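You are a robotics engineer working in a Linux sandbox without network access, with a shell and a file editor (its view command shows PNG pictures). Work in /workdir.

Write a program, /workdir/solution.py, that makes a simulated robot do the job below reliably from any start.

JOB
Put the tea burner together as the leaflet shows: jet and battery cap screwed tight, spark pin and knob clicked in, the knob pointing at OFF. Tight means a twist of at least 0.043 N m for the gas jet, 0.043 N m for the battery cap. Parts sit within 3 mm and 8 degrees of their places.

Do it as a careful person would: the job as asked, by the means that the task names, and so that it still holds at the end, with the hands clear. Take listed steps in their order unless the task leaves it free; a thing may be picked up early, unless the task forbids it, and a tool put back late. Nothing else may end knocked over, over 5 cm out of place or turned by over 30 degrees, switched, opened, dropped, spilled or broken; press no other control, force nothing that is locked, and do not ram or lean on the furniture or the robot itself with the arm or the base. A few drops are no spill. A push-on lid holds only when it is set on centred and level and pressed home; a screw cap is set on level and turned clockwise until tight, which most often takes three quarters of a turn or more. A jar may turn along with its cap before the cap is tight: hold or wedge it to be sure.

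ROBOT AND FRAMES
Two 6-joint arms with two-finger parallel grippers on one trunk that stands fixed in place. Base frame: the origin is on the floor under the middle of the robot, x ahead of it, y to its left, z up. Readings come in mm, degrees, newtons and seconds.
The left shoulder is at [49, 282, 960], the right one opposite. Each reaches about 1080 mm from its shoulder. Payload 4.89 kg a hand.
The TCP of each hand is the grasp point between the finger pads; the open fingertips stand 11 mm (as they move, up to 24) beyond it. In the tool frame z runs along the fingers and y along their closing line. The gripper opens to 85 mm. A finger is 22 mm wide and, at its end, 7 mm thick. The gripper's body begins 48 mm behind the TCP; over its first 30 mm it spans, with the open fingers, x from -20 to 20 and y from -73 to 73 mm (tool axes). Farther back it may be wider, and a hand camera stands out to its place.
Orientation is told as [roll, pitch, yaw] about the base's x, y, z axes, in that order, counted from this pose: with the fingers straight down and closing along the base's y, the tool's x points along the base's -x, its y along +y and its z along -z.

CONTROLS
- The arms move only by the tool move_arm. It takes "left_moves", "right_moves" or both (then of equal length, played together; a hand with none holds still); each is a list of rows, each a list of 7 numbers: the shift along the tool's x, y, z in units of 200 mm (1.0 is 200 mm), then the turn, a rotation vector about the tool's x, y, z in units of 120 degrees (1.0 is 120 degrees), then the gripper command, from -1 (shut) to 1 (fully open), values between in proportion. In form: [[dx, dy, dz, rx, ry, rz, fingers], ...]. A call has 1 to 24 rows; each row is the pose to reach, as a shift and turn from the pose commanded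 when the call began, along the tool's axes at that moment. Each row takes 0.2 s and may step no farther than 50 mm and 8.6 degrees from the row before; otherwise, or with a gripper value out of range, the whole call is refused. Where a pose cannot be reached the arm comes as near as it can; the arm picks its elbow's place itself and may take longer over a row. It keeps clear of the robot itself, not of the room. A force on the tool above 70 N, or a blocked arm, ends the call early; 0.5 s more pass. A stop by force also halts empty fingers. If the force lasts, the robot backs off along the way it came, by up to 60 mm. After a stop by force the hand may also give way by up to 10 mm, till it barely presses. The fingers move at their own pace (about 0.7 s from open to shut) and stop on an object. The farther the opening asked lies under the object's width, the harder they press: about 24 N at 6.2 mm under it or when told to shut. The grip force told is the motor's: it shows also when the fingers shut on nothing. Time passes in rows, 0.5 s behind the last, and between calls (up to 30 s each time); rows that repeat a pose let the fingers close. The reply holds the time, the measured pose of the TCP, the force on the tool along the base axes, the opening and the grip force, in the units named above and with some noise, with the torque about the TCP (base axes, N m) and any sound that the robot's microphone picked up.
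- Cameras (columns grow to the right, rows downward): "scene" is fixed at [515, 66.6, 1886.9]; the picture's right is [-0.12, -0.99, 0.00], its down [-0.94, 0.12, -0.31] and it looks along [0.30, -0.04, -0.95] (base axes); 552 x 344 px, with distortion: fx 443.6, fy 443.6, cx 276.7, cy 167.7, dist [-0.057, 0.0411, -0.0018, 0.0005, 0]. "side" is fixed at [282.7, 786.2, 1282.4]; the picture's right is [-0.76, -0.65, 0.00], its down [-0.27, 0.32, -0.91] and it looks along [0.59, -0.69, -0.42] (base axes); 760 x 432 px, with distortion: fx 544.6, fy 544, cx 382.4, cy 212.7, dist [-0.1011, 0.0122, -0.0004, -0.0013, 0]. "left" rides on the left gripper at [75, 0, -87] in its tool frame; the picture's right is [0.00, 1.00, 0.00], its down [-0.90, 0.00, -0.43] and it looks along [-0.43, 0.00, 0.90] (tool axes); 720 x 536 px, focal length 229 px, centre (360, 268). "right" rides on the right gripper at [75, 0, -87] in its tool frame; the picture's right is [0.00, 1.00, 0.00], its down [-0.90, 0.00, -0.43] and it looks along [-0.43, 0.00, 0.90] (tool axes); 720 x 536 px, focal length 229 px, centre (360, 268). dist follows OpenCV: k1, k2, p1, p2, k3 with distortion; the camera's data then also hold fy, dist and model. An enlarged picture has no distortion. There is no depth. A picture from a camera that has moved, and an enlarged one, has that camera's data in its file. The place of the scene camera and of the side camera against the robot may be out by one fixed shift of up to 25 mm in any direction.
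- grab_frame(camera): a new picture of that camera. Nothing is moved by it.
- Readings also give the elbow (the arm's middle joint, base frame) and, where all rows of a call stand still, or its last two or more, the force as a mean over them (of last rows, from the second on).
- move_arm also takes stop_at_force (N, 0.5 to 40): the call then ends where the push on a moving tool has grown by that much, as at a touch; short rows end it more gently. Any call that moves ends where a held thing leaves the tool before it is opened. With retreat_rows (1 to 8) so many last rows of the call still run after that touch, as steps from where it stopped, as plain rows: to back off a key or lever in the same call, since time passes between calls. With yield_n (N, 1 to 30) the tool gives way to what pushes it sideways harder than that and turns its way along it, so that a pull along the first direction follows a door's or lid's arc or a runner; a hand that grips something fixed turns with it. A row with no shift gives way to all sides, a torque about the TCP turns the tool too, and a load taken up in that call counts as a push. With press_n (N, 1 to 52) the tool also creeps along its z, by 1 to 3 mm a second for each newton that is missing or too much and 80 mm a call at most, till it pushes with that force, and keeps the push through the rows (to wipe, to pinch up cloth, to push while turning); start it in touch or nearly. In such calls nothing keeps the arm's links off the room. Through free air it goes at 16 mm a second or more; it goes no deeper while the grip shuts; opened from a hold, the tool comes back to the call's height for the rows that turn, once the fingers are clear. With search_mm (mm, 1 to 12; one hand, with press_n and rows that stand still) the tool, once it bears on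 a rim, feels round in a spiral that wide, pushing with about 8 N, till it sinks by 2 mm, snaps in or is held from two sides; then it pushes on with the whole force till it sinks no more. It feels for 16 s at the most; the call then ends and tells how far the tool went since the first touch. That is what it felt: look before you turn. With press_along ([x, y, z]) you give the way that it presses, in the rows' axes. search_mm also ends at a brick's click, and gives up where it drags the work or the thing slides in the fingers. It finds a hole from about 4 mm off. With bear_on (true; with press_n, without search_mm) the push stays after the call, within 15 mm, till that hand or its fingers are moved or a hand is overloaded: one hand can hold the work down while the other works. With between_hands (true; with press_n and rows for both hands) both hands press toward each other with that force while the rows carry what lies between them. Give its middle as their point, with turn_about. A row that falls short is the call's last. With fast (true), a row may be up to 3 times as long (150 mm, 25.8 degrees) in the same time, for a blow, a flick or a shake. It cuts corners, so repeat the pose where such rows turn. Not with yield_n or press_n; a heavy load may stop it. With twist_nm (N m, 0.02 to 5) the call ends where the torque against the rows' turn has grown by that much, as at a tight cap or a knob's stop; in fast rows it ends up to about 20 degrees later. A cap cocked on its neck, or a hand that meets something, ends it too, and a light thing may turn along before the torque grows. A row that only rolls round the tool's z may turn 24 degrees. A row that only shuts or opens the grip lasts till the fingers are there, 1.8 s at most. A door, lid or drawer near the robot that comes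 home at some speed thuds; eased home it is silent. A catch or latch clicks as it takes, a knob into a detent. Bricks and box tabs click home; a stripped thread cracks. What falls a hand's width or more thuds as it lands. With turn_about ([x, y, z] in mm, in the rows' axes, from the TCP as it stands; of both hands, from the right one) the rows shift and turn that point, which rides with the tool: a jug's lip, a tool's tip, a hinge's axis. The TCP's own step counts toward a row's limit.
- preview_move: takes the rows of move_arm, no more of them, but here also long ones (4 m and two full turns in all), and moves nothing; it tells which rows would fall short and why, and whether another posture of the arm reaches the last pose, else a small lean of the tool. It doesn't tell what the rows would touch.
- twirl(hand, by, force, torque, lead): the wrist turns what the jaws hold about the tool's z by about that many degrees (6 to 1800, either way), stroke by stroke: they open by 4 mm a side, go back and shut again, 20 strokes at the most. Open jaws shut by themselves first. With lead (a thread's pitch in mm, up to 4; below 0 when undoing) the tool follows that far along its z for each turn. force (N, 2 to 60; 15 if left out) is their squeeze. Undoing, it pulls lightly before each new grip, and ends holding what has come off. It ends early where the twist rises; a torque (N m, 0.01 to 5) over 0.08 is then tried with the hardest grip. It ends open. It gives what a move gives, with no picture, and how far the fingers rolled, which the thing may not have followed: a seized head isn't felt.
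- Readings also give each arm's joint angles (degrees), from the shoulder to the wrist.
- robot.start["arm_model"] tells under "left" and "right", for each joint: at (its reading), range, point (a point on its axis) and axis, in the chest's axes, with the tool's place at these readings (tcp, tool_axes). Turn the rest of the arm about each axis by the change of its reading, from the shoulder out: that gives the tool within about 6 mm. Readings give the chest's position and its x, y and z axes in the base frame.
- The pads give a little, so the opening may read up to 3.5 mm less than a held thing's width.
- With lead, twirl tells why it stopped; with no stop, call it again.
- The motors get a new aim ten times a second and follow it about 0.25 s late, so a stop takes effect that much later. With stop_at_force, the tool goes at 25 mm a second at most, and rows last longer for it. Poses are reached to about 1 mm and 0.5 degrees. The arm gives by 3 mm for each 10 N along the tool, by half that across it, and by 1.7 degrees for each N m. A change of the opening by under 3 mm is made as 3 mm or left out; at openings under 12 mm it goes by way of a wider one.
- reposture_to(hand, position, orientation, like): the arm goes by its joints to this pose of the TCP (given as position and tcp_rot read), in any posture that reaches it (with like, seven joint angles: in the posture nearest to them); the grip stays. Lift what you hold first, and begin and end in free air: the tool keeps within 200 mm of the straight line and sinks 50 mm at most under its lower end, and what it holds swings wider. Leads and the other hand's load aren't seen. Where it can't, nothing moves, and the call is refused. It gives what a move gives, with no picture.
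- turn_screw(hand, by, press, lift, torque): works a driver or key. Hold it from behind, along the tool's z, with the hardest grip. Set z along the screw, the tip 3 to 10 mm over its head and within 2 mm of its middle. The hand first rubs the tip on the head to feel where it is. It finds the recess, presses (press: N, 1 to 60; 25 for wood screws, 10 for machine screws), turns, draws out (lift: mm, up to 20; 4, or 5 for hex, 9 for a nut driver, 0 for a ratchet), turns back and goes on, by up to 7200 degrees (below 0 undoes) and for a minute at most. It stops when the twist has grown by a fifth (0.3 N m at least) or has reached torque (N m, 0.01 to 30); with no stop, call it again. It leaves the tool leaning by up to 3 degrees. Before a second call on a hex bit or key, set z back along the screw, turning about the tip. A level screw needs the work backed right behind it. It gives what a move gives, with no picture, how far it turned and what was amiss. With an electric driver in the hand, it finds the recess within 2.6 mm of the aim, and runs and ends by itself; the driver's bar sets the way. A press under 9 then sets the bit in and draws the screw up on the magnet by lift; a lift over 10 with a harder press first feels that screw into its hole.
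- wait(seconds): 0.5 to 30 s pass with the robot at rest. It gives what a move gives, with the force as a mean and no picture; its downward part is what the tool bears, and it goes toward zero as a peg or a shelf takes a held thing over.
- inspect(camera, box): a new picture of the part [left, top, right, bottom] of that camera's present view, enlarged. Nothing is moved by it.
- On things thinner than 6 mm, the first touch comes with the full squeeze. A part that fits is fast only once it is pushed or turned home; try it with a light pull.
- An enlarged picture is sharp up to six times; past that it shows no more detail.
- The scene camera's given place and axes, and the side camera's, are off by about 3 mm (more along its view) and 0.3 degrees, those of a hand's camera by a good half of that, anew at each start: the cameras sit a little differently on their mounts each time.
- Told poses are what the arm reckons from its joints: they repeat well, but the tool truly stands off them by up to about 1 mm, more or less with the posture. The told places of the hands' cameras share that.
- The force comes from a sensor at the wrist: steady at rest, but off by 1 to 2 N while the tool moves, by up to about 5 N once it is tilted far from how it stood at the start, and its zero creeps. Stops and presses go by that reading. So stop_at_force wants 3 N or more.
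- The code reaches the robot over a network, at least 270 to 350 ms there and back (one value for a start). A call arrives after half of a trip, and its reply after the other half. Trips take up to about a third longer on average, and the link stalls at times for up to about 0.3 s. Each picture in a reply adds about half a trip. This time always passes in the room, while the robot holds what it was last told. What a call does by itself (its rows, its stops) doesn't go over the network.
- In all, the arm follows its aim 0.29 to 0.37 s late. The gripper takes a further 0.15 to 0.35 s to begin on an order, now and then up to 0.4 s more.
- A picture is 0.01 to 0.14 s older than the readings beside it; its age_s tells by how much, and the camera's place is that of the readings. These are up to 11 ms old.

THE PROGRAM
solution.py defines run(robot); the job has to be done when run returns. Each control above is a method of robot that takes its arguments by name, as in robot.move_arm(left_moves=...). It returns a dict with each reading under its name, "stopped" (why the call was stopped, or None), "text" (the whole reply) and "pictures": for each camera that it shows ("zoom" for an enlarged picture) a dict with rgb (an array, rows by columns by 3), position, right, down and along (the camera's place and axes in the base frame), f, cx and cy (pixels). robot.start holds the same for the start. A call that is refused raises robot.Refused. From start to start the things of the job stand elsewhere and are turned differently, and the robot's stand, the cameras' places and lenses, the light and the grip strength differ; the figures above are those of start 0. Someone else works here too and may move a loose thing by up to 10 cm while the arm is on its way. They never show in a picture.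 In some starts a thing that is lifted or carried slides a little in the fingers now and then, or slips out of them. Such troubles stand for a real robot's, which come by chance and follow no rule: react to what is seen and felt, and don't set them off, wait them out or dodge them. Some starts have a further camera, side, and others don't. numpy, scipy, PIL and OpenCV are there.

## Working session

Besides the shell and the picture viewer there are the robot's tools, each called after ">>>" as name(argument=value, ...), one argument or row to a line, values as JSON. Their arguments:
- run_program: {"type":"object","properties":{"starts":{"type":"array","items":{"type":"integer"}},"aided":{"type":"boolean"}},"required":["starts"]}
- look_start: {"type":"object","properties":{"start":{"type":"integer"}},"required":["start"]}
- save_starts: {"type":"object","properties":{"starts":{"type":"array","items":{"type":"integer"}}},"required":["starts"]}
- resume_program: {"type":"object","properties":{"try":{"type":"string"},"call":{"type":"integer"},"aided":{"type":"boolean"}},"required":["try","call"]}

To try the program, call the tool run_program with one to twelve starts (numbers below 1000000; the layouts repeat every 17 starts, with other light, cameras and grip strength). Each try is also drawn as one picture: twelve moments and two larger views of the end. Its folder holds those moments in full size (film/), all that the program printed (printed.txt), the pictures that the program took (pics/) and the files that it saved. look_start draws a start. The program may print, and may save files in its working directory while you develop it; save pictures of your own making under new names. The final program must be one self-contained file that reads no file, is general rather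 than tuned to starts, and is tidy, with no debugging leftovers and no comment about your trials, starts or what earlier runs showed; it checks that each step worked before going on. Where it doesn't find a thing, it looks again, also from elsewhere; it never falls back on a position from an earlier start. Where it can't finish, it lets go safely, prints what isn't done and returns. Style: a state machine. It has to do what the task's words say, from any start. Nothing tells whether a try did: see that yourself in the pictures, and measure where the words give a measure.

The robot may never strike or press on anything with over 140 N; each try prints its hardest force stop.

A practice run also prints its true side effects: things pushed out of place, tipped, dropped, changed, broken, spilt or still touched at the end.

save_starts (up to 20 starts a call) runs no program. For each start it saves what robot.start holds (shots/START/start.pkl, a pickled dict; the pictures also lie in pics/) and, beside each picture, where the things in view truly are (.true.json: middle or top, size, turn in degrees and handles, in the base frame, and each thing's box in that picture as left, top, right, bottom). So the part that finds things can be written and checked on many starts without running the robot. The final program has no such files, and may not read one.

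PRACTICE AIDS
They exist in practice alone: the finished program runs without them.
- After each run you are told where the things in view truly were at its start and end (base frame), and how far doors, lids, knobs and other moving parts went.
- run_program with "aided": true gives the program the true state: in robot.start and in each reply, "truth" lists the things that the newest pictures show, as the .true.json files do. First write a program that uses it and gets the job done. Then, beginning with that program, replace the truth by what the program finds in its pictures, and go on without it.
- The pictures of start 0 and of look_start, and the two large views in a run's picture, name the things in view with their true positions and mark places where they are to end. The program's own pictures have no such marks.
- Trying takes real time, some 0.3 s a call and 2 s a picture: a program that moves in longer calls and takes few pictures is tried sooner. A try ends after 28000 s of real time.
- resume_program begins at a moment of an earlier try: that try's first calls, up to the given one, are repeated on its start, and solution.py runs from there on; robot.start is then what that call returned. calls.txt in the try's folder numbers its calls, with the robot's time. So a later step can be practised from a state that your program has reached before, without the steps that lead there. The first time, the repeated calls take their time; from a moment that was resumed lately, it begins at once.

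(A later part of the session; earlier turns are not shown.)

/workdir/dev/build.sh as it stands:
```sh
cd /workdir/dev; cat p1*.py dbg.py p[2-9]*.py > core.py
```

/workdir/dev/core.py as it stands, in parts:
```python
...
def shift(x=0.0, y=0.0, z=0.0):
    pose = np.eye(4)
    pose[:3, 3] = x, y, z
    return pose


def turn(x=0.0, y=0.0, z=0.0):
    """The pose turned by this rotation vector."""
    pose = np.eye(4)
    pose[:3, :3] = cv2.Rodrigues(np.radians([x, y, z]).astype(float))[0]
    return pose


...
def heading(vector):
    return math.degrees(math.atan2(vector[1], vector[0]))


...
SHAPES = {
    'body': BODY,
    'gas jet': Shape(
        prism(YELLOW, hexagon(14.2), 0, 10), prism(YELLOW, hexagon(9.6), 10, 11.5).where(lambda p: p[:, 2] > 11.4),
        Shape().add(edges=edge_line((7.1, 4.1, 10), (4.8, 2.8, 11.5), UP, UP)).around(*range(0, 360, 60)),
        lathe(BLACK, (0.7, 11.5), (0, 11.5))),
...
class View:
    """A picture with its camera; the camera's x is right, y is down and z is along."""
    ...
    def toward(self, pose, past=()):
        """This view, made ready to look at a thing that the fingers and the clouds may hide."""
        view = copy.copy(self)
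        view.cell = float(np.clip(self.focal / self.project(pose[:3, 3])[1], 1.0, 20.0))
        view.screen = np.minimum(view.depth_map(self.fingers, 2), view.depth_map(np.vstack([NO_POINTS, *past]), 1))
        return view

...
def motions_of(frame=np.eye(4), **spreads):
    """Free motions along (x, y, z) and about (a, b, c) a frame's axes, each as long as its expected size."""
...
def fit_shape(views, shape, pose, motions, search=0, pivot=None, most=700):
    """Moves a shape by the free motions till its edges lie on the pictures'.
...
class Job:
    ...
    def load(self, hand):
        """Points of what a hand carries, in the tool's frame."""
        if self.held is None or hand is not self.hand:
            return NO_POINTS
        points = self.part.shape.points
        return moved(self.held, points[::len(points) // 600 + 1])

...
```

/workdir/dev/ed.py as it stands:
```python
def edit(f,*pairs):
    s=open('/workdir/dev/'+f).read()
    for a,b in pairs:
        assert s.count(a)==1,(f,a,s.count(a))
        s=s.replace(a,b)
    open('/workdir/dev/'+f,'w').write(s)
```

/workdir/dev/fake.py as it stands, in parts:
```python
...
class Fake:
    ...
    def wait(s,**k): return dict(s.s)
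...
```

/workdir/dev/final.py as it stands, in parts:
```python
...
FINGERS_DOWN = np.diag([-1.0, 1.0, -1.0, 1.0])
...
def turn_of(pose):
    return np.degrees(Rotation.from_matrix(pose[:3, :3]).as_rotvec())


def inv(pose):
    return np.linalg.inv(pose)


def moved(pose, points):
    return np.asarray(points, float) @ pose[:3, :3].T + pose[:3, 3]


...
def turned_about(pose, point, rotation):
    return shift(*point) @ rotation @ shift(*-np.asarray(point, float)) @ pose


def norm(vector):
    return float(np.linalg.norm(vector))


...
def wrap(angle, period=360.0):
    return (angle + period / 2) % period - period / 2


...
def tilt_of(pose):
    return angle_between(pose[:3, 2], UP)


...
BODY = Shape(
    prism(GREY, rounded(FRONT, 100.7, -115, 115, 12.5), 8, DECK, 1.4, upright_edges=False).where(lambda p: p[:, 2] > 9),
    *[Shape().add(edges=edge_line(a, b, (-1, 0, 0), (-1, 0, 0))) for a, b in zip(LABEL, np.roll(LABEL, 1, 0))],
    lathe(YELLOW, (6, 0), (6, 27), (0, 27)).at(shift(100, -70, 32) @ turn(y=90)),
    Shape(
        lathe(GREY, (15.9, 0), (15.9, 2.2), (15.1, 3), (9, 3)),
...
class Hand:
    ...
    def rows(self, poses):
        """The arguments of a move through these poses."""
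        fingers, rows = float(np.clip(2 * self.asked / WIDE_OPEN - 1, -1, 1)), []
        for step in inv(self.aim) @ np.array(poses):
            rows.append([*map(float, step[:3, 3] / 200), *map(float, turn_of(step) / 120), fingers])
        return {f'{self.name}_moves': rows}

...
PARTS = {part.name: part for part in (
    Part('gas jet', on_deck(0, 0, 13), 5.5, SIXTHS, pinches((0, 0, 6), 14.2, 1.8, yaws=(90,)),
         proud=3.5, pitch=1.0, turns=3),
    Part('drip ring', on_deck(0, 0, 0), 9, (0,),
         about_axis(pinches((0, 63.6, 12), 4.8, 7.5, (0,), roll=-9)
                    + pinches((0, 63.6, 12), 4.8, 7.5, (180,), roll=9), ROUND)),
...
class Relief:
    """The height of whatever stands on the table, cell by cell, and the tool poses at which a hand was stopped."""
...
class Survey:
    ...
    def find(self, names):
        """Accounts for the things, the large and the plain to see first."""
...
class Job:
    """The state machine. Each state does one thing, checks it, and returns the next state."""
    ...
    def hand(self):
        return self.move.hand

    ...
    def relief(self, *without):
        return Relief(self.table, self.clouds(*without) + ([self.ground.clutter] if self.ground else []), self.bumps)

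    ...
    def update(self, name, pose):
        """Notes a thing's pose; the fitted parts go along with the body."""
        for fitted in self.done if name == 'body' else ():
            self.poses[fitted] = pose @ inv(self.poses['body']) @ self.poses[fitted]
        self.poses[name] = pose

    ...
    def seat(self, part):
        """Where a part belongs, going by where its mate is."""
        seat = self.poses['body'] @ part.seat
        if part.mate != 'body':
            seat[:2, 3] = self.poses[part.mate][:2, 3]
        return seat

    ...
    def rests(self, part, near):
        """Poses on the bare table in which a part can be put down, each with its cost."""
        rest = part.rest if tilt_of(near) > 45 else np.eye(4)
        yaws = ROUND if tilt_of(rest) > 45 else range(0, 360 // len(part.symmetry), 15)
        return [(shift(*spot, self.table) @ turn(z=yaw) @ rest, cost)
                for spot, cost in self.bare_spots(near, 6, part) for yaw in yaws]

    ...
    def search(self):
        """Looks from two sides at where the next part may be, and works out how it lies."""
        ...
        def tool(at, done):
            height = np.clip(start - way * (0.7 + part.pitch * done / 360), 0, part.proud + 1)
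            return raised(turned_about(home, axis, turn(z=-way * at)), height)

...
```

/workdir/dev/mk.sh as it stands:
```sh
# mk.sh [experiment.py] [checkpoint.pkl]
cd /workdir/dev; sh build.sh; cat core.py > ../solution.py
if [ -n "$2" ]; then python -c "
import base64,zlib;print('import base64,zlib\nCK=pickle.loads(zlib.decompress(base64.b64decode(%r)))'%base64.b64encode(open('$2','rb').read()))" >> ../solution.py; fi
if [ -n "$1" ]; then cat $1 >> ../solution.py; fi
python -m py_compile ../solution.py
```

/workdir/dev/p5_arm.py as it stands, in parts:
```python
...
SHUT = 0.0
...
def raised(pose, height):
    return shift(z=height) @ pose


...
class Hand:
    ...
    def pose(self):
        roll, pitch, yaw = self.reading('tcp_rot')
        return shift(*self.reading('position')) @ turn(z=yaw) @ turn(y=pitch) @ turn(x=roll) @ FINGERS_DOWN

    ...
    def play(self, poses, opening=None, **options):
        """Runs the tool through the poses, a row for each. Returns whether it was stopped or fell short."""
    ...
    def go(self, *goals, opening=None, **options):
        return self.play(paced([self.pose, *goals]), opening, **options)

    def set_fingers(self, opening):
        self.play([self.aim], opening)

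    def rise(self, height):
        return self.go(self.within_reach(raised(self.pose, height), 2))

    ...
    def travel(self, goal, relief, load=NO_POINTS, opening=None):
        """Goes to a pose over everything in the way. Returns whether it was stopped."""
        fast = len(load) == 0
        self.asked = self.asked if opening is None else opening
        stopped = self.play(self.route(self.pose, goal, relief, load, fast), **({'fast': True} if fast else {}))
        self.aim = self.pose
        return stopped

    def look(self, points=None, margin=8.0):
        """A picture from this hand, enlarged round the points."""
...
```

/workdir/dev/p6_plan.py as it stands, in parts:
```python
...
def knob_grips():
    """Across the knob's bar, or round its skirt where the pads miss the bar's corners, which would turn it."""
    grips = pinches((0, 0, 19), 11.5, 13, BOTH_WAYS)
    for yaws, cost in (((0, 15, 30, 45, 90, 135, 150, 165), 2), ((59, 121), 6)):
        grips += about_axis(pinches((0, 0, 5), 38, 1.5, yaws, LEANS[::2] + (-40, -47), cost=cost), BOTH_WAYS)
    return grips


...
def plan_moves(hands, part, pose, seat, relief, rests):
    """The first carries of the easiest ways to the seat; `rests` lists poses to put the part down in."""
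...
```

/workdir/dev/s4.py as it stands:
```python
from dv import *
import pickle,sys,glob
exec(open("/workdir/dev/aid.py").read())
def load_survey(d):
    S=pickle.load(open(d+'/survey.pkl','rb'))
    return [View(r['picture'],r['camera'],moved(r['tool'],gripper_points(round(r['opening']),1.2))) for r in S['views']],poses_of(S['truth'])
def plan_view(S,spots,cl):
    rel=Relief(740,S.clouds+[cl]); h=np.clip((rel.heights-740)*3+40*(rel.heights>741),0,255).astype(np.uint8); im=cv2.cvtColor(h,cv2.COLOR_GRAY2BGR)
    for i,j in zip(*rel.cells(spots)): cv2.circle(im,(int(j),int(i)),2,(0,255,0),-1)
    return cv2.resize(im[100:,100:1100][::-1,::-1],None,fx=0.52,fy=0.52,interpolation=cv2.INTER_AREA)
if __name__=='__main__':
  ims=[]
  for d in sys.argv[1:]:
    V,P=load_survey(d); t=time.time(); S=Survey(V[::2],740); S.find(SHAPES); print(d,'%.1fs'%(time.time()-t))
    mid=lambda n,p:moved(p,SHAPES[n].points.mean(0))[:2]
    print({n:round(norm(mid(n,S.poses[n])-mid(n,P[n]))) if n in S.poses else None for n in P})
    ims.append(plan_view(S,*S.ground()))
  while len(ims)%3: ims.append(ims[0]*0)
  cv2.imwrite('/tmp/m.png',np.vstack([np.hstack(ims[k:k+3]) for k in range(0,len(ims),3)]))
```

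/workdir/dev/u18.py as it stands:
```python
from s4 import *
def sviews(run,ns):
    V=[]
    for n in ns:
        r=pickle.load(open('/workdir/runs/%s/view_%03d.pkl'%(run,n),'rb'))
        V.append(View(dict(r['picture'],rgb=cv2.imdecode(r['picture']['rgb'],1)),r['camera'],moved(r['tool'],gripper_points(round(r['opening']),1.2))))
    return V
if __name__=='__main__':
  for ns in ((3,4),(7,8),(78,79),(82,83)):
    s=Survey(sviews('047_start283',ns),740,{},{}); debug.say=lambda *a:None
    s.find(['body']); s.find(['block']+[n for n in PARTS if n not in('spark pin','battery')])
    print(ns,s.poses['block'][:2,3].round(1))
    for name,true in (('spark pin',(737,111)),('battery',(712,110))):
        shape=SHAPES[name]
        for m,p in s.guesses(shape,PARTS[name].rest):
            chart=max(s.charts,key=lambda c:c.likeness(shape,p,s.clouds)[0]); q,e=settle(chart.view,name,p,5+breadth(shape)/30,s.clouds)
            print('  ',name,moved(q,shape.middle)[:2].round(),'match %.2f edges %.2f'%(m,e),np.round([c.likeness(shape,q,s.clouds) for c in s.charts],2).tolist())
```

View /tmp/m.png

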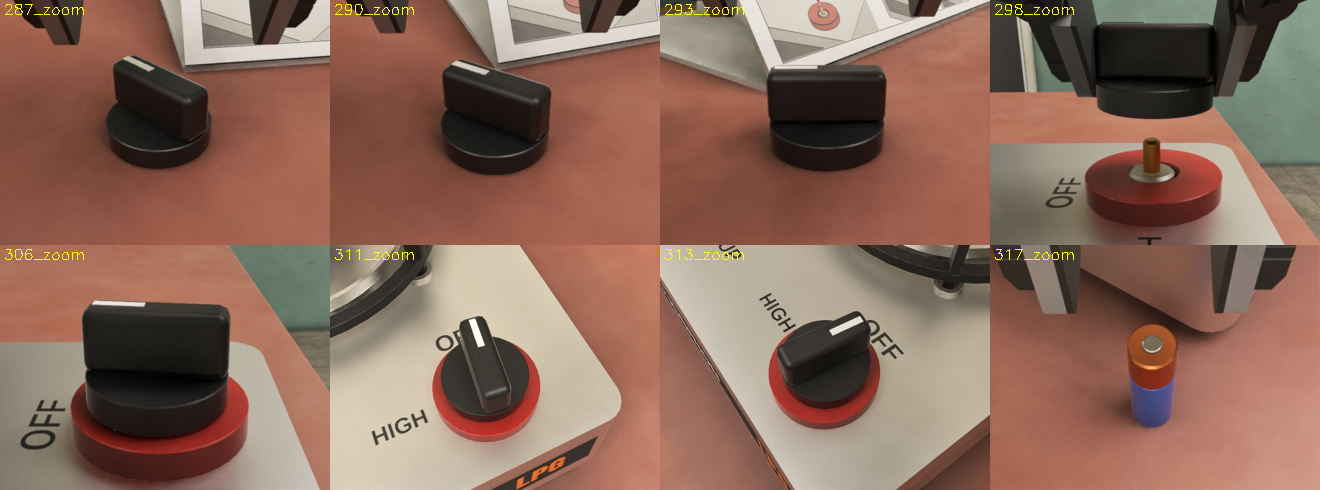

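```bash
cd /workdir/dev; sh build.sh; grep -n -A48 "^def fit_shape" p4_vision.py; grep -n -A8 "^def motions_of" p4_vision.py; cat > u22.py <<'E'
from core import *
import json
def view(p):
    j=json.load(open(p+'.json')); cam=np.eye(4); cam[:3,:3]=np.array([j['right'],j['down'],j['along']]).T; cam[:3,3]=j['position']
    return View(dict(j,rgb=cv2.imread(p+'.png')[...,::-1]),cam)
if __name__=='__main__':
  P='../runs/050_start310/pics/'; K=SHAPES['gas knob']
  for n,g in ((287,shift(1063,151,740)@turn(z=42)),(290,shift(1063,151,740)@turn(z=42)),(293,shift(1063,151,740)@turn(z=42)),(298,shift(764,-130,843)@turn(z=-2)),(306,shift(764,-130,819)@turn(z=-5)),(311,shift(764,-130,819)@turn(z=-5)),(313,shift(764,-130,819)@turn(z=-5))):
    v=view(P+'%d_zoom'%n); out=[]
    for a in (-8,-4,0,4,8)+((180,) if n<298 else ()):
        p,s=fit_shape([v.toward(g)],K,g@turn(z=a),motions_of(x=4,y=4,z=2,c=10,a=0.5,b=0.5),3); out.append('%.1f(%.2f)'%(heading(p[:3,0]),s))
    print(n,v.axes[2].round(2),p[:3,3].round(1),*out)
E
python u22.py
```

```text
105:def fit_shape(views, shape, pose, motions, search=0, pivot=None, most=700):
106-    """Moves a shape by the free motions till its edges lie on the pictures'.
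107-
108-    The first `search` motions are tried over their whole range before all are refined.
109-    Returns the pose and the share of the visible edges that the pictures bear out.
110-    """
111-    pivot = moved(pose, shape.points.mean(0)) if pivot is None else pivot
112-    radius = np.linalg.norm(moved(pose, shape.edges[:, 0]) - pivot, axis=1).mean()
113-    travel = np.linalg.norm(motions[:, :3], axis=1) + np.radians(np.linalg.norm(motions[:, 3:], axis=1)) * radius
114-    total = np.zeros(len(motions))
115-
116-    def posed(amounts):
117-        motion = amounts @ motions
118-        return shift(*motion[:3]) @ turned_about(pose, pivot, turn(*motion[3:]))
119-
120-    def scan(reach):
121-        seen = [(view, view.visible_edges(shape, posed(total))) for view in views]
122-        return [EdgeScan(view, some(edges, most), pivot + (total @ motions)[:3], motions, reach)
123-                for view, edges in seen if len(edges) >= 20]
124-
125-    span = 1.0
126-    while search and span * travel[:search].max() > 0.8:
127-        scans = scan(span * norm(travel[:search]))
128-        if not scans:
129-            return pose, 0.0
130-        count = {1: 12, 2: 12, 3: 7}.get(search, 3)
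131-        grain = max(span * travel[:search].max() / count, 0.4)
132-        axes = [np.linspace(-span, span, 2 * math.ceil(span * t / grain) + 1) for t in travel[:search]]
133-        trials = np.stack(np.meshgrid(*axes), -1).reshape(-1, search)
134-        trials = np.pad(trials, ((0, 0), (0, len(motions) - search)))
135-        score = np.mean([edges.scores(trials, grain * 0.6) for edges in scans], 0)
136-        total += trials[np.argmax(score - 0.01 * ((trials + total) ** 2).sum(1))]
137-        span *= 0.35 if grain > 0.4 else 0.0
138-    for softness in ((0.8, 0.5), (0.35, 0.25)):
139-        scans = scan(3.0)
140-        if not scans:
141-            return pose, 0.0
142-        step, gain = np.zeros(len(motions)), np.vstack([edges.gain for edges in scans])
143-        for soft in np.repeat(softness, 8):
144-            weight, target, _ = np.hstack([edges.pull(step, soft) for edges in scans])
145-            weight *= min(1.0, 40 * len(scans) / len(weight))
146-            stiffness = gain.T @ (gain * weight[:, None]) + np.eye(len(motions))
147-            step = np.linalg.solve(stiffness, gain.T @ (weight * target) - total)
148-        total += step
149-    return posed(total), float(np.minimum(np.hstack([edges.pull(step, 0.4)[2] for edges in scans]), 1).mean())
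150-
151-
96:def motions_of(frame=np.eye(4), **spreads):
97-    """Free motions along (x, y, z) and about (a, b, c) a frame's axes, each as long as its expected size."""
98-    rows = np.zeros((len(spreads), 6))
99-    for row, (name, spread) in zip(rows, spreads.items()):
100-        k = 'xyzabc'.index(name)
101-        row[k // 3 * 3:k // 3 * 3 + 3] = frame[:3, k % 3] * spread
102-    return rows
103-
104-
287 [ 0.85 -0.06 -0.52] [1061.8  153.1  741.4] 42.2(0.67) 42.3(0.67) 42.3(0.68) 42.3(0.68) 42.4(0.68) -137.4(0.55)
290 [ 0.82 -0.24 -0.52] [1061.8  153.3  742.2] 42.4(0.71) 42.5(0.71) 42.5(0.71) 42.5(0.71) 42.6(0.71) -137.8(0.58)
293 [ 0.64 -0.7  -0.3 ] [1062.7  153.9  741.5] 42.8(0.82) 43.0(0.81) 43.2(0.79) 43.2(0.81) 43.5(0.84) -138.0(0.71)
298 [-0.03 -0.95 -0.3 ] [ 764.1 -126.8  844. ] -10.8(0.91) -10.3(0.91) 6.4(0.91) 7.3(0.91) 7.8(0.92)
306 [-0.02 -0.96 -0.29] [ 765.5 -127.7  820. ] -9.3(0.82) -9.3(0.81) -9.2(0.81) -9.0(0.81) -8.6(0.79)
311 [ 0.51 -0.27 -0.82] [ 763.4 -128.1  819.6] -9.5(0.89) -9.5(0.89) -9.5(0.89) -9.4(0.89) -9.5(0.89)
313 [ 0.36  0.46 -0.81] [ 759.8 -130.1  819.9] -9.0(0.70) -8.9(0.70) -8.9(0.70) -8.9(0.71) -8.8(0.70)
```

```bash
cd /workdir/dev; sed -n 1,215p p5_arm.py | grep -n "def \|\"\"\"" | cut -c1-150; cat > x13.py <<'E'
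def run(robot):
    job=Job(robot); h=job.hands[0]
    K=shift(764,-129.5,818.5)@turn(z=-9)
    def see():
        v=h.look(moved(K,SHAPES['gas knob'].points[::20]),15).toward(K)
        p,s=fit_shape([v],SHAPES['gas knob'],K,motions_of(x=4,y=4,c=12,z=2),3); print('knob',p[:3,3].round(1),round(heading(p[:3,0]),1),round(s,2)); return p
    print(h.pose[:3,3],job.hands[1].pose[:3,3])
    g=[g for g in PARTS['gas knob'].grips if g.width<15]
    tools=[K@k.tool for k in g]; tool=min(tools,key=lambda t:tilt_of(t@FINGERS_DOWN)+0.05*norm(turn_of(inv(t)@h.pose)))
    print(tool.round(2))
    h.travel(raised(tool,40),Relief(740,[moved(shift(898,-75,740)@turn(z=-2),BODY.points)]),opening=28)
    p=see(); tool=p@inv(K)@tool
    h.go(tool,stop_at_force=8); h.set_fingers(SHUT)
    for a in (2,4,7,10):
        t=turned_about(tool,p[:3,3],turn(z=a)); r=h.play([t,t,t],twist_nm=0.3)
        print(a,r,round(heading(h.pose[:3,1])-heading(tool[:3,1]),1),job.readings.last['text'][-420:] if hasattr(job.readings,'last') else '')
    h.set_fingers(28); h.rise(40); see()
E
sed -n 1,30p p5_arm.py; sh mk.sh x13.py
```

```text
10:def tip_reach(opening):
11:    """How far the fingertips stand beyond the TCP."""
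15:def lattice(x0, x1, y0, y1, z0, z1, step):
16:    """Points on the faces of a box."""
23:def gripper_points(opening, step):
24:    """The gripper in the tool frame; the farther from the tips, the coarser."""
42:def pad_edges(opening):
43:    """The edges of the finger pads that the hand's own camera sees."""
54:def rows_between(a, b, length=45.0, angle=8.0):
55:    """How many rows it takes from pose a to pose b."""
59:def between(a, b, share):
65:def paced(path, length=45.0, angle=8.0):
66:    """Evenly spaced rows along a path of poses, without its first."""
73:def raised(pose, height):
78:    """The robot, with the newest of each of its readings."""
80:    def __init__(self, robot):
85:    def call(self, control, **arguments):
94:    """One arm with its gripper and its camera; `aim` and `asked` are the pose and the opening last commanded."""
98:    def __init__(self, readings, name):
110:    def calibrate(self, view):
111:        """Finds where the camera truly sits from how it sees the finger pads."""
117:    def reading(self, key):
121:    def pose(self):
126:    def opening(self):
130:    def force(self):
133:    def bearing(self, points):
134:        """The heading of the arm's plane, in radians, with the wrist at these points."""
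138:    def posture(self, poses):
139:        """For tool poses: the reach to spare, the last joint's angle, and the places of the wrist's joints."""
150:    def within_reach(self, pose, spare=6.0):
151:        """The pose, drawn toward the shoulder as far as need be."""
155:    def blend(self, start, goal):
156:        """Poses from start to goal that turn the way the last joint allows."""
168:    def rows(self, poses):
169:        """The arguments of a move through these poses."""
175:    def can_follow(self, poses):
176:        """Whether the arm could run through these poses without falling short."""
182:    def play(self, poses, opening=None, **options):
183:        """Runs the tool through the poses, a row for each. Returns whether it was stopped or fell short."""
201:    def go(self, *goals, opening=None, **options):
204:    def set_fingers(self, opening):
207:    def rise(self, height):
210:    def push(self, rise, force):
211:        """Moves slowly up or down till the load has grown by the force. Returns whether it did."""
214:    def feel_round(self):
215:        """Bears lightly straight down, feeling for the way in."""
# ---------------------------------------------------------------- the gripper and the arm

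WIDE_OPEN = 85.0
SHUT = 0.0
PAD = 11.0
CRUISE = 80.0
SAG = 0.2


def tip_reach(opening):
    """How far the fingertips stand beyond the TCP."""
    return math.sqrt(57.5 ** 2 - (opening / 2 - 5.65) ** 2) - 32.8


def lattice(x0, x1, y0, y1, z0, z1, step):
    """Points on the faces of a box."""
    spans = [np.linspace(a, b, math.ceil(abs(b - a) / step) + 1) for a, b in ((x0, x1), (y0, y1), (z0, z1))]
    points = np.stack(np.meshgrid(*spans), -1).reshape(-1, 3)
    return points[np.any((points == [x0, y0, z0]) | (points == [x1, y1, z1]), axis=1)]


@functools.lru_cache(64)
def gripper_points(opening, step):
    """The gripper in the tool frame; the farther from the tips, the coarser."""
    inner, tip = opening / 2, tip_reach(opening)
    finger = np.vstack([
        lattice(-PAD, PAD, inner, inner + 7, tip - 37, tip, step),
        lattice(-7.5, 7.5, inner + 7, inner + 13.5, tip - 25, tip - 7, step * 1.5),
        lattice(-7.5, 7.5, inner + 7, inner + 16, tip - 40, tip - 25, step * 1.5),
        lattice(-19, 19, inner, inner + 19, tip - 55, tip - 36, step * 2),
```

```bash
cd /workdir/dev; sed -n 77,92p p5_arm.py; sed -n 182,213p p5_arm.py; sed -i "s/job.readings.last\['text'\]\[-420:\] if hasattr(job.readings,'last') else ''/h.reading('torque'),h.force,job.readings.heard/" x13.py; sh mk.sh x13.py
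```

```text
class Readings:
    """The robot, with the newest of each of its readings."""

    def __init__(self, robot):
        self.robot = robot
        self.latest = dict(robot.start)
        self.heard = ''

    def call(self, control, **arguments):
        reply = getattr(self.robot, control)(**arguments)
        self.latest.update(reply)
        self.heard += str(reply.get('heard', ''))
        debug.called(control, arguments, reply) #DBG
        return reply


    def play(self, poses, opening=None, **options):
        """Runs the tool through the poses, a row for each. Returns whether it was stopped or fell short."""
        self.asked = self.asked if opening is None else opening
        pace = (140, 24) if options.get('fast') else (49, 8.5)
        while len(poses):
            poses = paced([self.aim, poses[0]], *pace) + list(poses[1:])
            count = next((k for k, pose in enumerate(poses[:24]) if norm(turn_of(inv(self.aim) @ pose)) > 165), 24)
            now, poses = poses[:count], poses[count:]
            try:
                stopped = self.readings.call('move_arm', **self.rows(now), **options)['stopped']
            except self.readings.robot.Refused:
                debug.say('REFUSED') #DBG
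                return True
            astray = rows_between(self.pose, now[-1], 10, 6)
            self.aim = self.pose if stopped or astray > 0.5 or 'press_n' in options else now[-1]
            if stopped or astray > 1:
                return True
        return False

    def go(self, *goals, opening=None, **options):
        return self.play(paced([self.pose, *goals]), opening, **options)

    def set_fingers(self, opening):
        self.play([self.aim], opening)

    def rise(self, height):
        return self.go(self.within_reach(raised(self.pose, height), 2))

    def push(self, rise, force):
        """Moves slowly up or down till the load has grown by the force. Returns whether it did."""
        return self.play(paced([self.pose, raised(self.pose, rise)], max(1.5, abs(rise) / 23)), stop_at_force=force)
```

>>> resume_program(
  try="050_start310",
  call=272,
)

```text
start 310: the program crashed; ended at 594 s after 0 calls; force stops 0; side effects: none; picture: runs/051_start310/film.png
truly, at the start (base frame, mm): tea burner body middle [876.0, -74.0, 785.0], turned -92.0 degrees; drip ring middle [974.0, -521.0, 748.0], turned 70.0 degrees; burner cup middle [956.0, -364.0, 756.0], turned 106.0 degrees; flame ring middle [744.0, -331.0, 748.0], turned 17.0 degrees; burner cap middle [854.0, -265.0, 746.0], turned -88.0 degrees; pan support middle [960.0, 335.0, 772.0], turned 55.0 degrees; tea pan trivet middle [768.0, 324.0, 750.0], turned 173.0 degrees; knob collar middle [714.0, -420.0, 744.0], turned 141.0 degrees; battery middle [744.0, 77.0, 765.0], turned 66.0 degrees; gas jet middle [792.0, -238.0, 746.0], turned -129.0 degrees; spark pin middle [784.0, 131.0, 745.0], turned -113.0 degrees; gas knob middle [1063.0, 151.0, 753.0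], turned -48.0 degrees; battery cap middle [924.0, 152.0, 752.0], turned 8.0 degrees; parts block middle [767.0, 167.0, 751.0], turned -99.0 degrees
truly, at the end (base frame, mm): tea burner body middle [876.0, -74.0, 785.0], turned -92.0 degrees; drip ring middle [898.0, -75.0, 818.0], turned -92.0 degrees; burner cup middle [899.0, -75.0, 830.0], turned 118.0 degrees; flame ring middle [898.0, -75.0, 848.0], turned 30.0 degrees; burner cap middle [898.0, -75.0, 856.0], turned -90.0 degrees; pan support middle [899.0, -76.0, 842.0], turned -2.0 degrees; tea pan trivet middle [899.0, -76.0, 877.0], turned 178.0 degrees; knob collar middle [763.0, -130.0, 814.0], turned 170.0 degrees; battery middle [744.0, 77.0, 765.0], turned 66.0 degrees; gas jet middle [899.0, -75.0, 829.0], turned 43.0 degrees; spark pin middle [935.0, -76.0, 831.0], turned -172.0 degrees; gas knob middle [764.0, -130.0, 832.0], turned -99.0 degrees; battery cap middle [924.0, 152.0, 752.0], turned 8.0 degrees; parts block middle [771.0, 202.0, 751.0], turned -99.0 degrees
Traceback (most recent call last):
  File "solution.py", line 2101, in run
    job=Job(robot); h=job.hands[0]
  File "solution.py", line 1523, in __init__
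    self.hands = [Hand(self.readings, name) for name in ('left', 'right')]
                  ~~~~^^^^^^^^^^^^^^^^^^^^^
  File "solution.py", line 635, in __init__
    picture = readings.latest['pictures'][name]
              ~~~~~~~~~~~~~~~~~~~~~~~~~~~^^^^^^
KeyError: 'left'
```

```bash
cd /workdir/dev; sed -n 93,116p p5_arm.py; python - <<'E'
from ed import edit
edit('x13.py',("    job=Job(robot); h=job.hands[0]\n","""    robot.start['pictures']={n:robot.grab_frame(camera=n)['pictures'][n] for n in ('left','right')}
    robot.start.update({k:v for k,v in robot.wait(seconds=0.5).items() if k!='pictures'})
    job=Job(robot); h=job.hands[0]
"""))
E
sh mk.sh x13.py
```

```text
class Hand:
    """One arm with its gripper and its camera; `aim` and `asked` are the pose and the opening last commanded."""

    ARM, WRIST, TOOL, SIDESTEP = 817.0, 100.0, 242.0, 134.0

    def __init__(self, readings, name):
        self.readings, self.name = readings, name
        self.base = np.add(readings.latest['chest position'], readings.latest['arm_model'][name]['point'][0])
        self.side = math.copysign(1.0, self.base[1])
        self.aim, self.asked = self.pose, WIDE_OPEN
        picture = readings.latest['pictures'][name]
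        camera = shift(*picture['position'])
        camera[:3, :3] = np.transpose([picture['right'], picture['down'], picture['along']])
        self.mount = inv(self.pose) @ camera
        self.lens = View(picture, camera)
        self.calibrate(self.lens.toward(self.pose))

    def calibrate(self, view):
        """Finds where the camera truly sits from how it sees the finger pads."""
        seen, score = fit_shape([view], pad_edges(self.opening), self.pose, motions_of(self.pose, x=5, y=5, z=6), 3)
        if score > 0.45:
            self.mount = inv(seen) @ self.pose @ self.mount
        debug.say('calibrated', self.name, self.mount[:3, 3], score) #DBG
```

>>> resume_program(
  try="050_start310",
  call=272,
)

```text
start 310: the program ran to its end; ended at 612 s after 14 calls; force stops 1, the hardest at 84 N; side effects: none; picture: runs/052_start310/film.png
truly, at the start (base frame, mm): tea burner body middle [876.0, -74.0, 785.0], turned -92.0 degrees; drip ring middle [974.0, -521.0, 748.0], turned 70.0 degrees; burner cup middle [956.0, -364.0, 756.0], turned 106.0 degrees; flame ring middle [744.0, -331.0, 748.0], turned 17.0 degrees; burner cap middle [854.0, -265.0, 746.0], turned -88.0 degrees; pan support middle [960.0, 335.0, 772.0], turned 55.0 degrees; tea pan trivet middle [768.0, 324.0, 750.0], turned 173.0 degrees; knob collar middle [714.0, -420.0, 744.0], turned 141.0 degrees; battery middle [744.0, 77.0, 765.0], turned 66.0 degrees; gas jet middle [792.0, -238.0, 746.0], turned -129.0 degrees; spark pin middle [784.0, 131.0, 745.0], turned -113.0 degrees; gas knob middle [1063.0, 151.0, 753.0], turned -48.0 degrees; battery cap middle [924.0, 152.0, 752.0], turned 8.0 degrees; parts block middle [767.0, 167.0, 751.0],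 turned -99.0 degrees
truly, at the end (base frame, mm): tea burner body middle [876.0, -74.0, 785.0], turned -92.0 degrees; drip ring middle [898.0, -75.0, 818.0], turned -92.0 degrees; burner cup middle [899.0, -75.0, 830.0], turned 118.0 degrees; flame ring middle [898.0, -75.0, 848.0], turned 30.0 degrees; burner cap middle [898.0, -75.0, 856.0], turned -90.0 degrees; pan support middle [899.0, -76.0, 842.0], turned -2.0 degrees; tea pan trivet middle [899.0, -76.0, 877.0], turned 178.0 degrees; knob collar middle [763.0, -130.0, 814.0], turned 170.0 degrees; battery middle [744.0, 77.0, 765.0], turned 66.0 degrees; spark pin middle [935.0, -76.0, 831.0], turned -172.0 degrees; gas knob middle [764.0, -130.0, 832.0], turned -99.0 degrees; battery cap middle [924.0, 152.0, 752.0], turned 8.0 degrees; parts block middle [771.0, 202.0, 751.0], turned -99.0 degrees
[ 417.   596.1 1003.8] [ 762.3 -134.5  932.4]
[[-9.900e-01  1.600e-01  0.000e+00  7.640e+02]
 [ 1.600e-01  9.900e-01  0.000e+00 -1.295e+02]
 [ 0.000e+00  0.000e+00 -1.000e+00  8.562e+02]
 [ 0.000e+00  0.000e+00  0.000e+00  1.000e+00]]
knob [ 764.5 -132.   818.7] -8.9 0.65
2 True 0.3 [-0.24, 0.16, -0.05] [0.9 1.9 0.6] 
4 True 0.3 [-0.18, 0.12, -0.03] [0.6 1.4 0.6] 
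7 True 1.4 [-0.23, 0.16, -0.03] [ 1.   1.6 -0.4] 
10 True 3.1 [-0.2, 0.13, -0.03] [ 0.6  1.8 -0.2] 
knob [ 764.4 -129.4  818. ] -9.2 0.82
```

```bash
cd /workdir/dev; sed -i "s/h=job.hands\[0\]/h=job.hands[1]/; s/h.reading('torque'),h.force/h.opening,h.pose[:3,3],h.reading('torque'),h.force/" x13.py; sh mk.sh x13.py
```

```text
(no output)
```

>>> resume_program(
  try="050_start310",
  call=272,
)

```text
start 310: the program ran to its end; ended at 611 s after 14 calls; force stops 0; side effects: none; picture: runs/053_start310/film.png
truly, at the start (base frame, mm): tea burner body middle [876.0, -74.0, 785.0], turned -92.0 degrees; drip ring middle [974.0, -521.0, 748.0], turned 70.0 degrees; burner cup middle [956.0, -364.0, 756.0], turned 106.0 degrees; flame ring middle [744.0, -331.0, 748.0], turned 17.0 degrees; burner cap middle [854.0, -265.0, 746.0], turned -88.0 degrees; pan support middle [960.0, 335.0, 772.0], turned 55.0 degrees; tea pan trivet middle [768.0, 324.0, 750.0], turned 173.0 degrees; knob collar middle [714.0, -420.0, 744.0], turned 141.0 degrees; battery middle [744.0, 77.0, 765.0], turned 66.0 degrees; gas jet middle [792.0, -238.0, 746.0], turned -129.0 degrees; spark pin middle [784.0, 131.0, 745.0], turned -113.0 degrees; gas knob middle [1063.0, 151.0, 753.0], turned -48.0 degrees; battery cap middle [924.0, 152.0, 752.0], turned 8.0 degrees; parts block middle [767.0, 167.0, 751.0], turned -99.0 degrees
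truly, at the end (base frame, mm): tea burner body middle [876.0, -74.0, 785.0], turned -92.0 degrees; drip ring middle [898.0, -75.0, 818.0], turned -92.0 degrees; burner cup middle [899.0, -75.0, 830.0], turned 118.0 degrees; flame ring middle [898.0, -75.0, 848.0], turned 30.0 degrees; burner cap middle [898.0, -75.0, 856.0], turned -90.0 degrees; pan support middle [899.0, -76.0, 842.0], turned -2.0 degrees; tea pan trivet middle [899.0, -76.0, 877.0], turned 178.0 degrees; knob collar middle [763.0, -130.0, 814.0], turned 170.0 degrees; battery middle [744.0, 77.0, 765.0], turned 66.0 degrees; spark pin middle [935.0, -76.0, 831.0], turned -172.0 degrees; gas knob middle [764.0, -130.0, 832.0], turned -99.0 degrees; battery cap middle [924.0, 152.0, 752.0], turned 8.0 degrees; parts block middle [771.0, 202.0, 751.0], turned -99.0 degrees
[ 762.3 -134.5  932.4] [ 762.3 -134.5  932.4]
[[-9.900e-01  1.600e-01  0.000e+00  7.640e+02]
 [ 1.600e-01  9.900e-01  0.000e+00 -1.295e+02]
 [ 0.000e+00  0.000e+00 -1.000e+00  8.562e+02]
 [ 0.000e+00  0.000e+00  0.000e+00  1.000e+00]]
knob [ 763.5 -130.1  817.7] -9.5 0.9
2 True 0.6 11.9 [ 764.  -130.2  855.3] [0.05, -0.01, -0.04] [-0.2 -1.   0.2] 
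4 True 0.9 12.4 [ 764.  -130.2  855.3] [0.03, 0.07, -0.13] [ 0.2 -0.5  0.3] 
7 True 0.9 12.4 [ 764.1 -130.2  855.3] [-0.11, -0.04, -0.22] [-0.4  0.6  0.6] 
10 True 1.0 12.4 [ 764.1 -130.2  855.3] [-0.07, -0.04, -0.21] [-0.2  0.4  0.6] 
knob [ 764.6 -129.9  818.2] -9.5 0.9
```

```bash
cd /workdir/dev; cat > u23.py <<'E'
from u18 import *
import glob,re
K=SHAPES['gas knob']; rows=[]
for f in sorted(glob.glob('../runs/04*/log.txt')):
    L=open(f).read(); run=f.split('/')[2]
    h=re.findall(r'(\d+) +\S+ HELD gas knob \[(\S+) (\S+) (\S+) \| yaw (\S+) tilt (\S+)\] (\S+) moved .* turn \[.*, (\S+)\]',L); c=re.findall(r'CHECK gas knob .*yaw (\S+) tilt \S+\] (\S+) moved .* turn \[.*, (\S+)\]',L)
    p=re.findall(r'PLAN gas knob \S+ \w+ final w (\S+) .*place \[.*yaw (\S+) tilt (\S+)\]',L)
    if not(h and c and p) or 'SLID gas knob' in L: continue
    n,x,y,z,yaw,tilt,score,t=map(float,h[-1]); w,gy,gt=map(float,p[-1])
    if w<20: continue
    try: v=sviews(run,(int(n),))[0]
    except Exception: continue
    g=shift(x,y,z)@turn(z=yaw-t); v=v.toward(g); out=[]
    for a in (-8,0,8):
        q,s=fit_shape([v],K,g@turn(z=a),motions_of(g,x=1,y=1,z=1,c=8,a=1.5,b=1.5),0); out.append('%5.1f(%.2f)'%(wrap(heading(q[:3,0])-yaw+t),s))
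    rows.append((round(wrap(gy-yaw+t,180)/15)*15,'%s lean %2d firm %5.1f(%.2f) after %5.1f | '%(run[:3]+run[9:],180-gt,t,score,t+float(c[-1][2]))+' '.join(out)))
for r in sorted(rows): print(*r)
E
python u23.py
```

```text
-90 041225 lean 40 firm  -0.1(0.92) after  -4.5 |  -2.8(0.92)  -0.5(0.92)   2.1(0.92)
-90 041231 lean 18 firm  -1.1(0.72) after  -2.5 |  -1.9(0.72)  -1.6(0.71)  -1.3(0.71)
-90 041233 lean 12 firm   0.4(0.70) after  -2.1 |  -6.7(0.62)   0.7(0.71)   0.9(0.70)
-90 042240 lean  6 firm   0.7(0.76) after   2.0 |   1.0(0.74)   1.4(0.75)   1.9(0.75)
-90 045250 lean 12 firm  -0.0(0.73) after  -2.2 |  -8.7(0.64)   1.0(0.73)   1.5(0.72)
-90 045257 lean  6 firm   0.6(0.78) after   1.5 |   0.5(0.78)   1.0(0.78)   1.2(0.77)
-90 047284 lean 12 firm  -0.2(0.74) after  -2.0 |  -0.8(0.76)  -0.3(0.75)   0.1(0.75)
-90 049291 lean  6 firm   1.2(0.75) after   0.0 |   1.5(0.75)   2.2(0.76)   2.5(0.75)
-60 045259 lean 33 firm   0.5(0.83) after  -1.1 |  -1.1(0.82)   1.2(0.82)   3.2(0.85)
-60 049293 lean 33 firm   0.6(0.79) after  -0.7 |   1.1(0.79)   0.5(0.82)   1.6(0.80)
-45 041226 lean 12 firm  -0.1(0.63) after   0.9 |  -0.1(0.64)   1.2(0.65)   1.4(0.65)
-45 041229 lean 18 firm   0.1(0.65) after   1.1 |  -0.3(0.64)   0.5(0.64)   0.8(0.64)
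-45 042243 lean 12 firm  -0.4(0.65) after   0.2 |  -0.4(0.65)   0.5(0.66)   0.7(0.66)
-45 042244 lean 18 firm  -0.2(0.69) after   1.1 |  -0.2(0.69)   0.1(0.69)   0.7(0.68)
-45 047280 lean 18 firm  -0.4(0.68) after   0.6 |  -0.6(0.69)  -0.3(0.68)   0.7(0.68)
-45 049297 lean 18 firm   0.1(0.65) after   1.1 |  -0.2(0.66)  -0.0(0.65)   1.1(0.65)
45 041224 lean  0 firm  -1.2(0.67) after  -1.0 | -15.0(0.54)  -1.5(0.68)   0.1(0.68)
45 041228 lean 12 firm  -1.4(0.67) after   0.5 |  -2.3(0.66)  -1.5(0.67)  -1.5(0.68)
45 042236 lean 33 firm  -1.5(0.80) after  -0.3 |  -4.3(0.80)  -3.2(0.80)  -1.9(0.80)
45 042241 lean  0 firm  -0.3(0.70) after   0.1 | -12.0(0.59)   0.1(0.71)   0.2(0.70)
45 042245 lean 12 firm  -0.7(0.77) after   0.5 |  -1.9(0.76)  -1.4(0.77)  -0.9(0.77)
45 042249 lean 40 firm  -1.1(0.87) after   0.5 |  -5.4(0.87)  -2.8(0.87)  -0.6(0.87)
45 045253 lean 33 firm  -0.9(0.82) after   0.0 |  -4.2(0.83)  -2.0(0.83)  -1.1(0.83)
45 045258 lean  0 firm  -0.7(0.68) after  -1.1 | -14.7(0.56)  -0.8(0.68)  -0.1(0.68)
45 047275 lean  0 firm   0.2(0.76) after  -0.3 | -12.1(0.64)   0.3(0.76)   0.5(0.75)
45 047279 lean 12 firm  -0.9(0.67) after   1.0 |  -1.5(0.67)  -1.2(0.68)  -1.1(0.68)
45 048283 lean 40 firm  -0.6(0.79) after   0.7 |  -5.5(0.80)   0.9(0.79)   2.3(0.79)
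45 048292 lean  6 firm   0.2(0.68) after  -1.0 |  -0.8(0.69)   0.0(0.69)   0.1(0.69)
45 048300 lean 40 firm   0.7(0.78) after   0.3 |  -4.8(0.80)   1.2(0.78)   2.5(0.78)
45 048317 lean 40 firm  -1.0(0.79) after   1.1 |  -5.9(0.86)   0.5(0.79)   2.2(0.79)
45 048334 lean 40 firm  -0.3(0.81) after   0.2 |  -7.4(0.82)   1.6(0.81)   2.7(0.81)
45 048351 lean 40 firm   0.3(0.83) after   0.0 |  -4.8(0.83)   1.0(0.82)   1.5(0.82)
45 049287 lean 33 firm  -0.7(0.76) after  -0.2 | -18.5(0.73)  -1.5(0.77)  -1.1(0.76)
45 049296 lean 12 firm  -1.2(0.77) after   0.1 |  -1.7(0.77)  -1.8(0.77)  -1.2(0.77)
45 049368 lean 40 firm   0.9(0.84) after  -0.3 |  -5.8(0.85)   2.4(0.84)   2.8(0.84)
90 047274 lean  6 firm   1.7(0.74) after   2.9 |   2.1(0.74)   2.8(0.75)   3.0(0.75)
90 047276 lean 47 firm   0.0(0.90) after  -2.4 |  -7.1(0.91)  -0.9(0.91)   5.2(0.90)
90 047282 lean 18 firm  -0.1(0.71) after  -2.4 |  -1.0(0.70)  -0.6(0.71)  -0.1(0.70)
```

```bash
cd /workdir/dev; cat ck.py | head -30; python - <<'E'
from ed import edit
edit('p6_plan.py',("(0, 15, 30, 45, 90, 135, 150, 165)","(0, 15, 30, 45, 135, 150, 165)"),
("where the pads miss the bar's corners, which would turn it.","where the pads miss the bar's ends, which would turn it."))
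E
sh build.sh; cat > u24.py <<'E'
from ck import *
import glob,re,sys
seen={}
for f in sorted(glob.glob('../runs/04[5-9]*/log.txt')):
    L=open(f).read(); run=f.split('/')[2]; lay=int(run.split('start')[1])%17
    m=re.search(r'(\d+) +\S+ PLAN gas knob (\S+ \w+ \w+ w \S+)',L[L.find('CHECK knob collar'):]) if 'CHECK knob collar' in L else None
    if not m or seen.get(lay,0)>=2: continue
    seen[lay]=seen.get(lay,0)+1
    cks=sorted(int(c[-7:-4]) for c in glob.glob(f[:-7]+'ck_*.pkl')); n=max(c for c in cks if c<=int(m[1]))
    job=load(run,n); job=job[0] if isinstance(job,tuple) else job
    part=PARTS['gas knob']; pose=job.poses[part.name]
    ms=plan_moves(job.hands,part,pose,job.seat(part),job.relief(part.name),job.rests(part,pose))
    print(lay,run,'old',m[2],'| new',[(round(x.cost,1),x.hand.name[0],x.final,x.grip.width) for x in list(ms)[:3]],flush=True)
E
python u24.py 2>&1 | sort -n | cut -c1-200
```

```text
import os; os.environ['SAY']='1'
import sys,zlib,pickle,types
from core import *
def load(run,n):
    ck=pickle.loads(zlib.decompress(open('/workdir/runs/%s/ck_%03d.pkl'%(run,n),'rb').read()))
    r=types.SimpleNamespace(start={})
    job,state=debug.restore(r,ck)
    return job
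0 045_start255 old 0.50 left final w 11.50 | new [(np.float64(0.5), 'l', True, 11.5), (np.float64(0.6), 'l', True, 11.5), (np.float64(0.7), 'l', True, 11.5)]
0 049_start289 old 0.50 left final w 11.50 | new [(np.float64(0.5), 'l', True, 11.5), (np.float64(0.6), 'l', True, 11.5), (np.float64(0.7), 'l', True, 11.5)]
1 045_start256 old 15.20 left VIA w 11.50 | new [(np.float64(15.2), 'l', False, 11.5), (np.float64(15.3), 'l', False, 11.5), (np.float64(15.4), 'l', False, 11.5)]
1 048_start290 old 15.80 left VIA w 11.50 | new [(np.float64(15.8), 'l', False, 11.5), (np.float64(15.9), 'l', False, 11.5), (np.float64(16.0), 'l', False, 11.5)]
2 045_start257 old 3.70 left final w 38 | new [(np.float64(5.5), 'l', True, 38), (np.float64(5.6), 'l', True, 38), (np.float64(5.8), 'l', True, 38)]
2 047_start274 old 4.10 left final w 38 | new [(np.float64(5.6), 'l', True, 38), (np.float64(7.1), 'l', True, 38), (np.float64(7.6), 'l', True, 38)]
3 045_start258 old 3.10 left final w 38 | new [(np.float64(3.1), 'l', True, 38), (np.float64(3.2), 'l', True, 38), (np.float64(3.2), 'l', True, 38)]
3 047_start275 old 3.20 left final w 38 | new [(np.float64(3.2), 'l', True, 38), (np.float64(3.2), 'l', True, 38), (np.float64(3.3), 'l', True, 38)]
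4 045_start259 old 12.30 left final w 38 | new []
4 047_start276 old 17.90 left final w 38 | new []
5 045_start260 old 1.80 left final w 11.50 | new [(np.float64(1.8), 'l', True, 11.5), (np.float64(2.7), 'l', True, 11.5), (np.float64(3.3), 'l', True, 11.5)]
5 047_start277 old 12.30 left VIA w 11.50 | new [(np.float64(12.3), 'l', False, 11.5), (np.float64(12.3), 'l', False, 11.5), (np.float64(12.3), 'l', False, 11.5)]
6 045_start261 old 3.20 left final w 11.50 | new [(np.float64(3.2), 'l', True, 11.5), (np.float64(3.6), 'l', True, 38), (np.float64(3.8), 'l', True, 38)]
6 047_start278 old 3.60 left final w 11.50 | new [(np.float64(3.6), 'l', True, 11.5), (np.float64(3.6), 'l', True, 38), (np.float64(3.8), 'l', True, 38)]
7 047_start279 old 4.30 left final w 38 | new [(np.float64(4.1), 'l', True, 38), (np.float64(4.3), 'l', True, 38), (np.float64(4.7), 'l', True, 38)]
7 049_start296 old 4.30 left final w 38 | new [(np.float64(4.0), 'l', True, 38), (np.float64(4.3), 'l', True, 38), (np.float64(4.7), 'l', True, 38)]
8 047_start280 old 5.70 left final w 38 | new [(np.float64(5.7), 'l', True, 38), (np.float64(5.9), 'l', True, 38), (np.float64(7.2), 'l', True, 38)]
8 049_start297 old 5.80 left final w 38 | new [(np.float64(5.8), 'l', True, 38), (np.float64(5.9), 'l', True, 38), (np.float64(7.3), 'l', True, 38)]
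9 047_start281 old 0.50 left final w 11.50 | new [(np.float64(0.5), 'l', True, 11.5), (np.float64(0.6), 'l', True, 11.5), (np.float64(0.7), 'l', True, 11.5)]
9 049_start298 old 0.50 left final w 11.50 | new [(np.float64(0.5), 'l', True, 11.5), (np.float64(0.6), 'l', True, 11.5), (np.float64(0.7), 'l', True, 11.5)]
10 047_start282 old 3.90 left final w 38 | new [(np.float64(7.3), 'l', True, 38), (np.float64(8.0), 'l', True, 38), (np.float64(8.7), 'l', True, 38)]
11 048_start283 old 15.40 left final w 38 | new [(np.float64(15.4), 'l', True, 38), (np.float64(16.9), 'l', True, 38), (np.float64(19.3), 'l', True, 38)]
11 048_start300 old 14.90 left final w 38 | new [(np.float64(14.9), 'l', True, 38), (np.float64(16.4), 'l', True, 38), (np.float64(18.3), 'l', True, 38)]
12 045_start250 old 3.00 left final w 38 | new [(np.float64(3.7), 'l', True, 38), (np.float64(5.2), 'l', True, 38), (np.float64(6.5), 'l', True, 38)]
12 047_start284 old 3.00 left final w 38 | new [(np.float64(3.7), 'l', True, 38), (np.float64(5.2), 'l', True, 38), (np.float64(5.6), 'l', True, 38)]
13 045_start251 old 0.90 left final w 11.50 | new [(np.float64(0.9), 'l', True, 11.5), (np.float64(1.7), 'l', True, 11.5), (np.float64(2.4), 'l', True, 11.5)]
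13 047_start285 old 0.90 left final w 11.50 | new [(np.float64(0.9), 'l', True, 11.5), (np.float64(1.7), 'l', True, 11.5), (np.float64(2.4), 'l', True, 11.5)]
14 045_start252 old 23.80 left VIA w 38 | new [(np.float64(23.8), 'l', False, 38), (np.float64(25.3), 'l', False, 38), (np.float64(25.4), 'l', False, 38)]
14 049_start286 old 19.20 left VIA w 11.50 | new [(np.float64(19.2), 'l', False, 11.5), (np.float64(19.8), 'l', False, 11.5), (np.float64(19.8), 'l', False, 11.5)]
15 045_start253 old 11.40 left final w 38 | new [(np.float64(11.4), 'l', True, 38), (np.float64(12.9), 'l', True, 38), (np.float64(14.2), 'l', True, 38)]
15 049_start287 old 11.40 left final w 38 | new [(np.float64(11.4), 'l', True, 38), (np.float64(12.9), 'l', True, 38), (np.float64(14.2), 'l', True, 38)]
16 045_start254 old 2.00 left final w 11.50 | new [(np.float64(2.0), 'l', True, 11.5), (np.float64(2.1), 'l', True, 11.5), (np.float64(2.7), 'l', True, 38)]
16 049_start288 old 6.80 left final w 38 | new [(np.float64(9.0), 'l', True, 38), (np.float64(10.5), 'l', True, 38), (np.float64(10.7), 'l', True, 38)]
```

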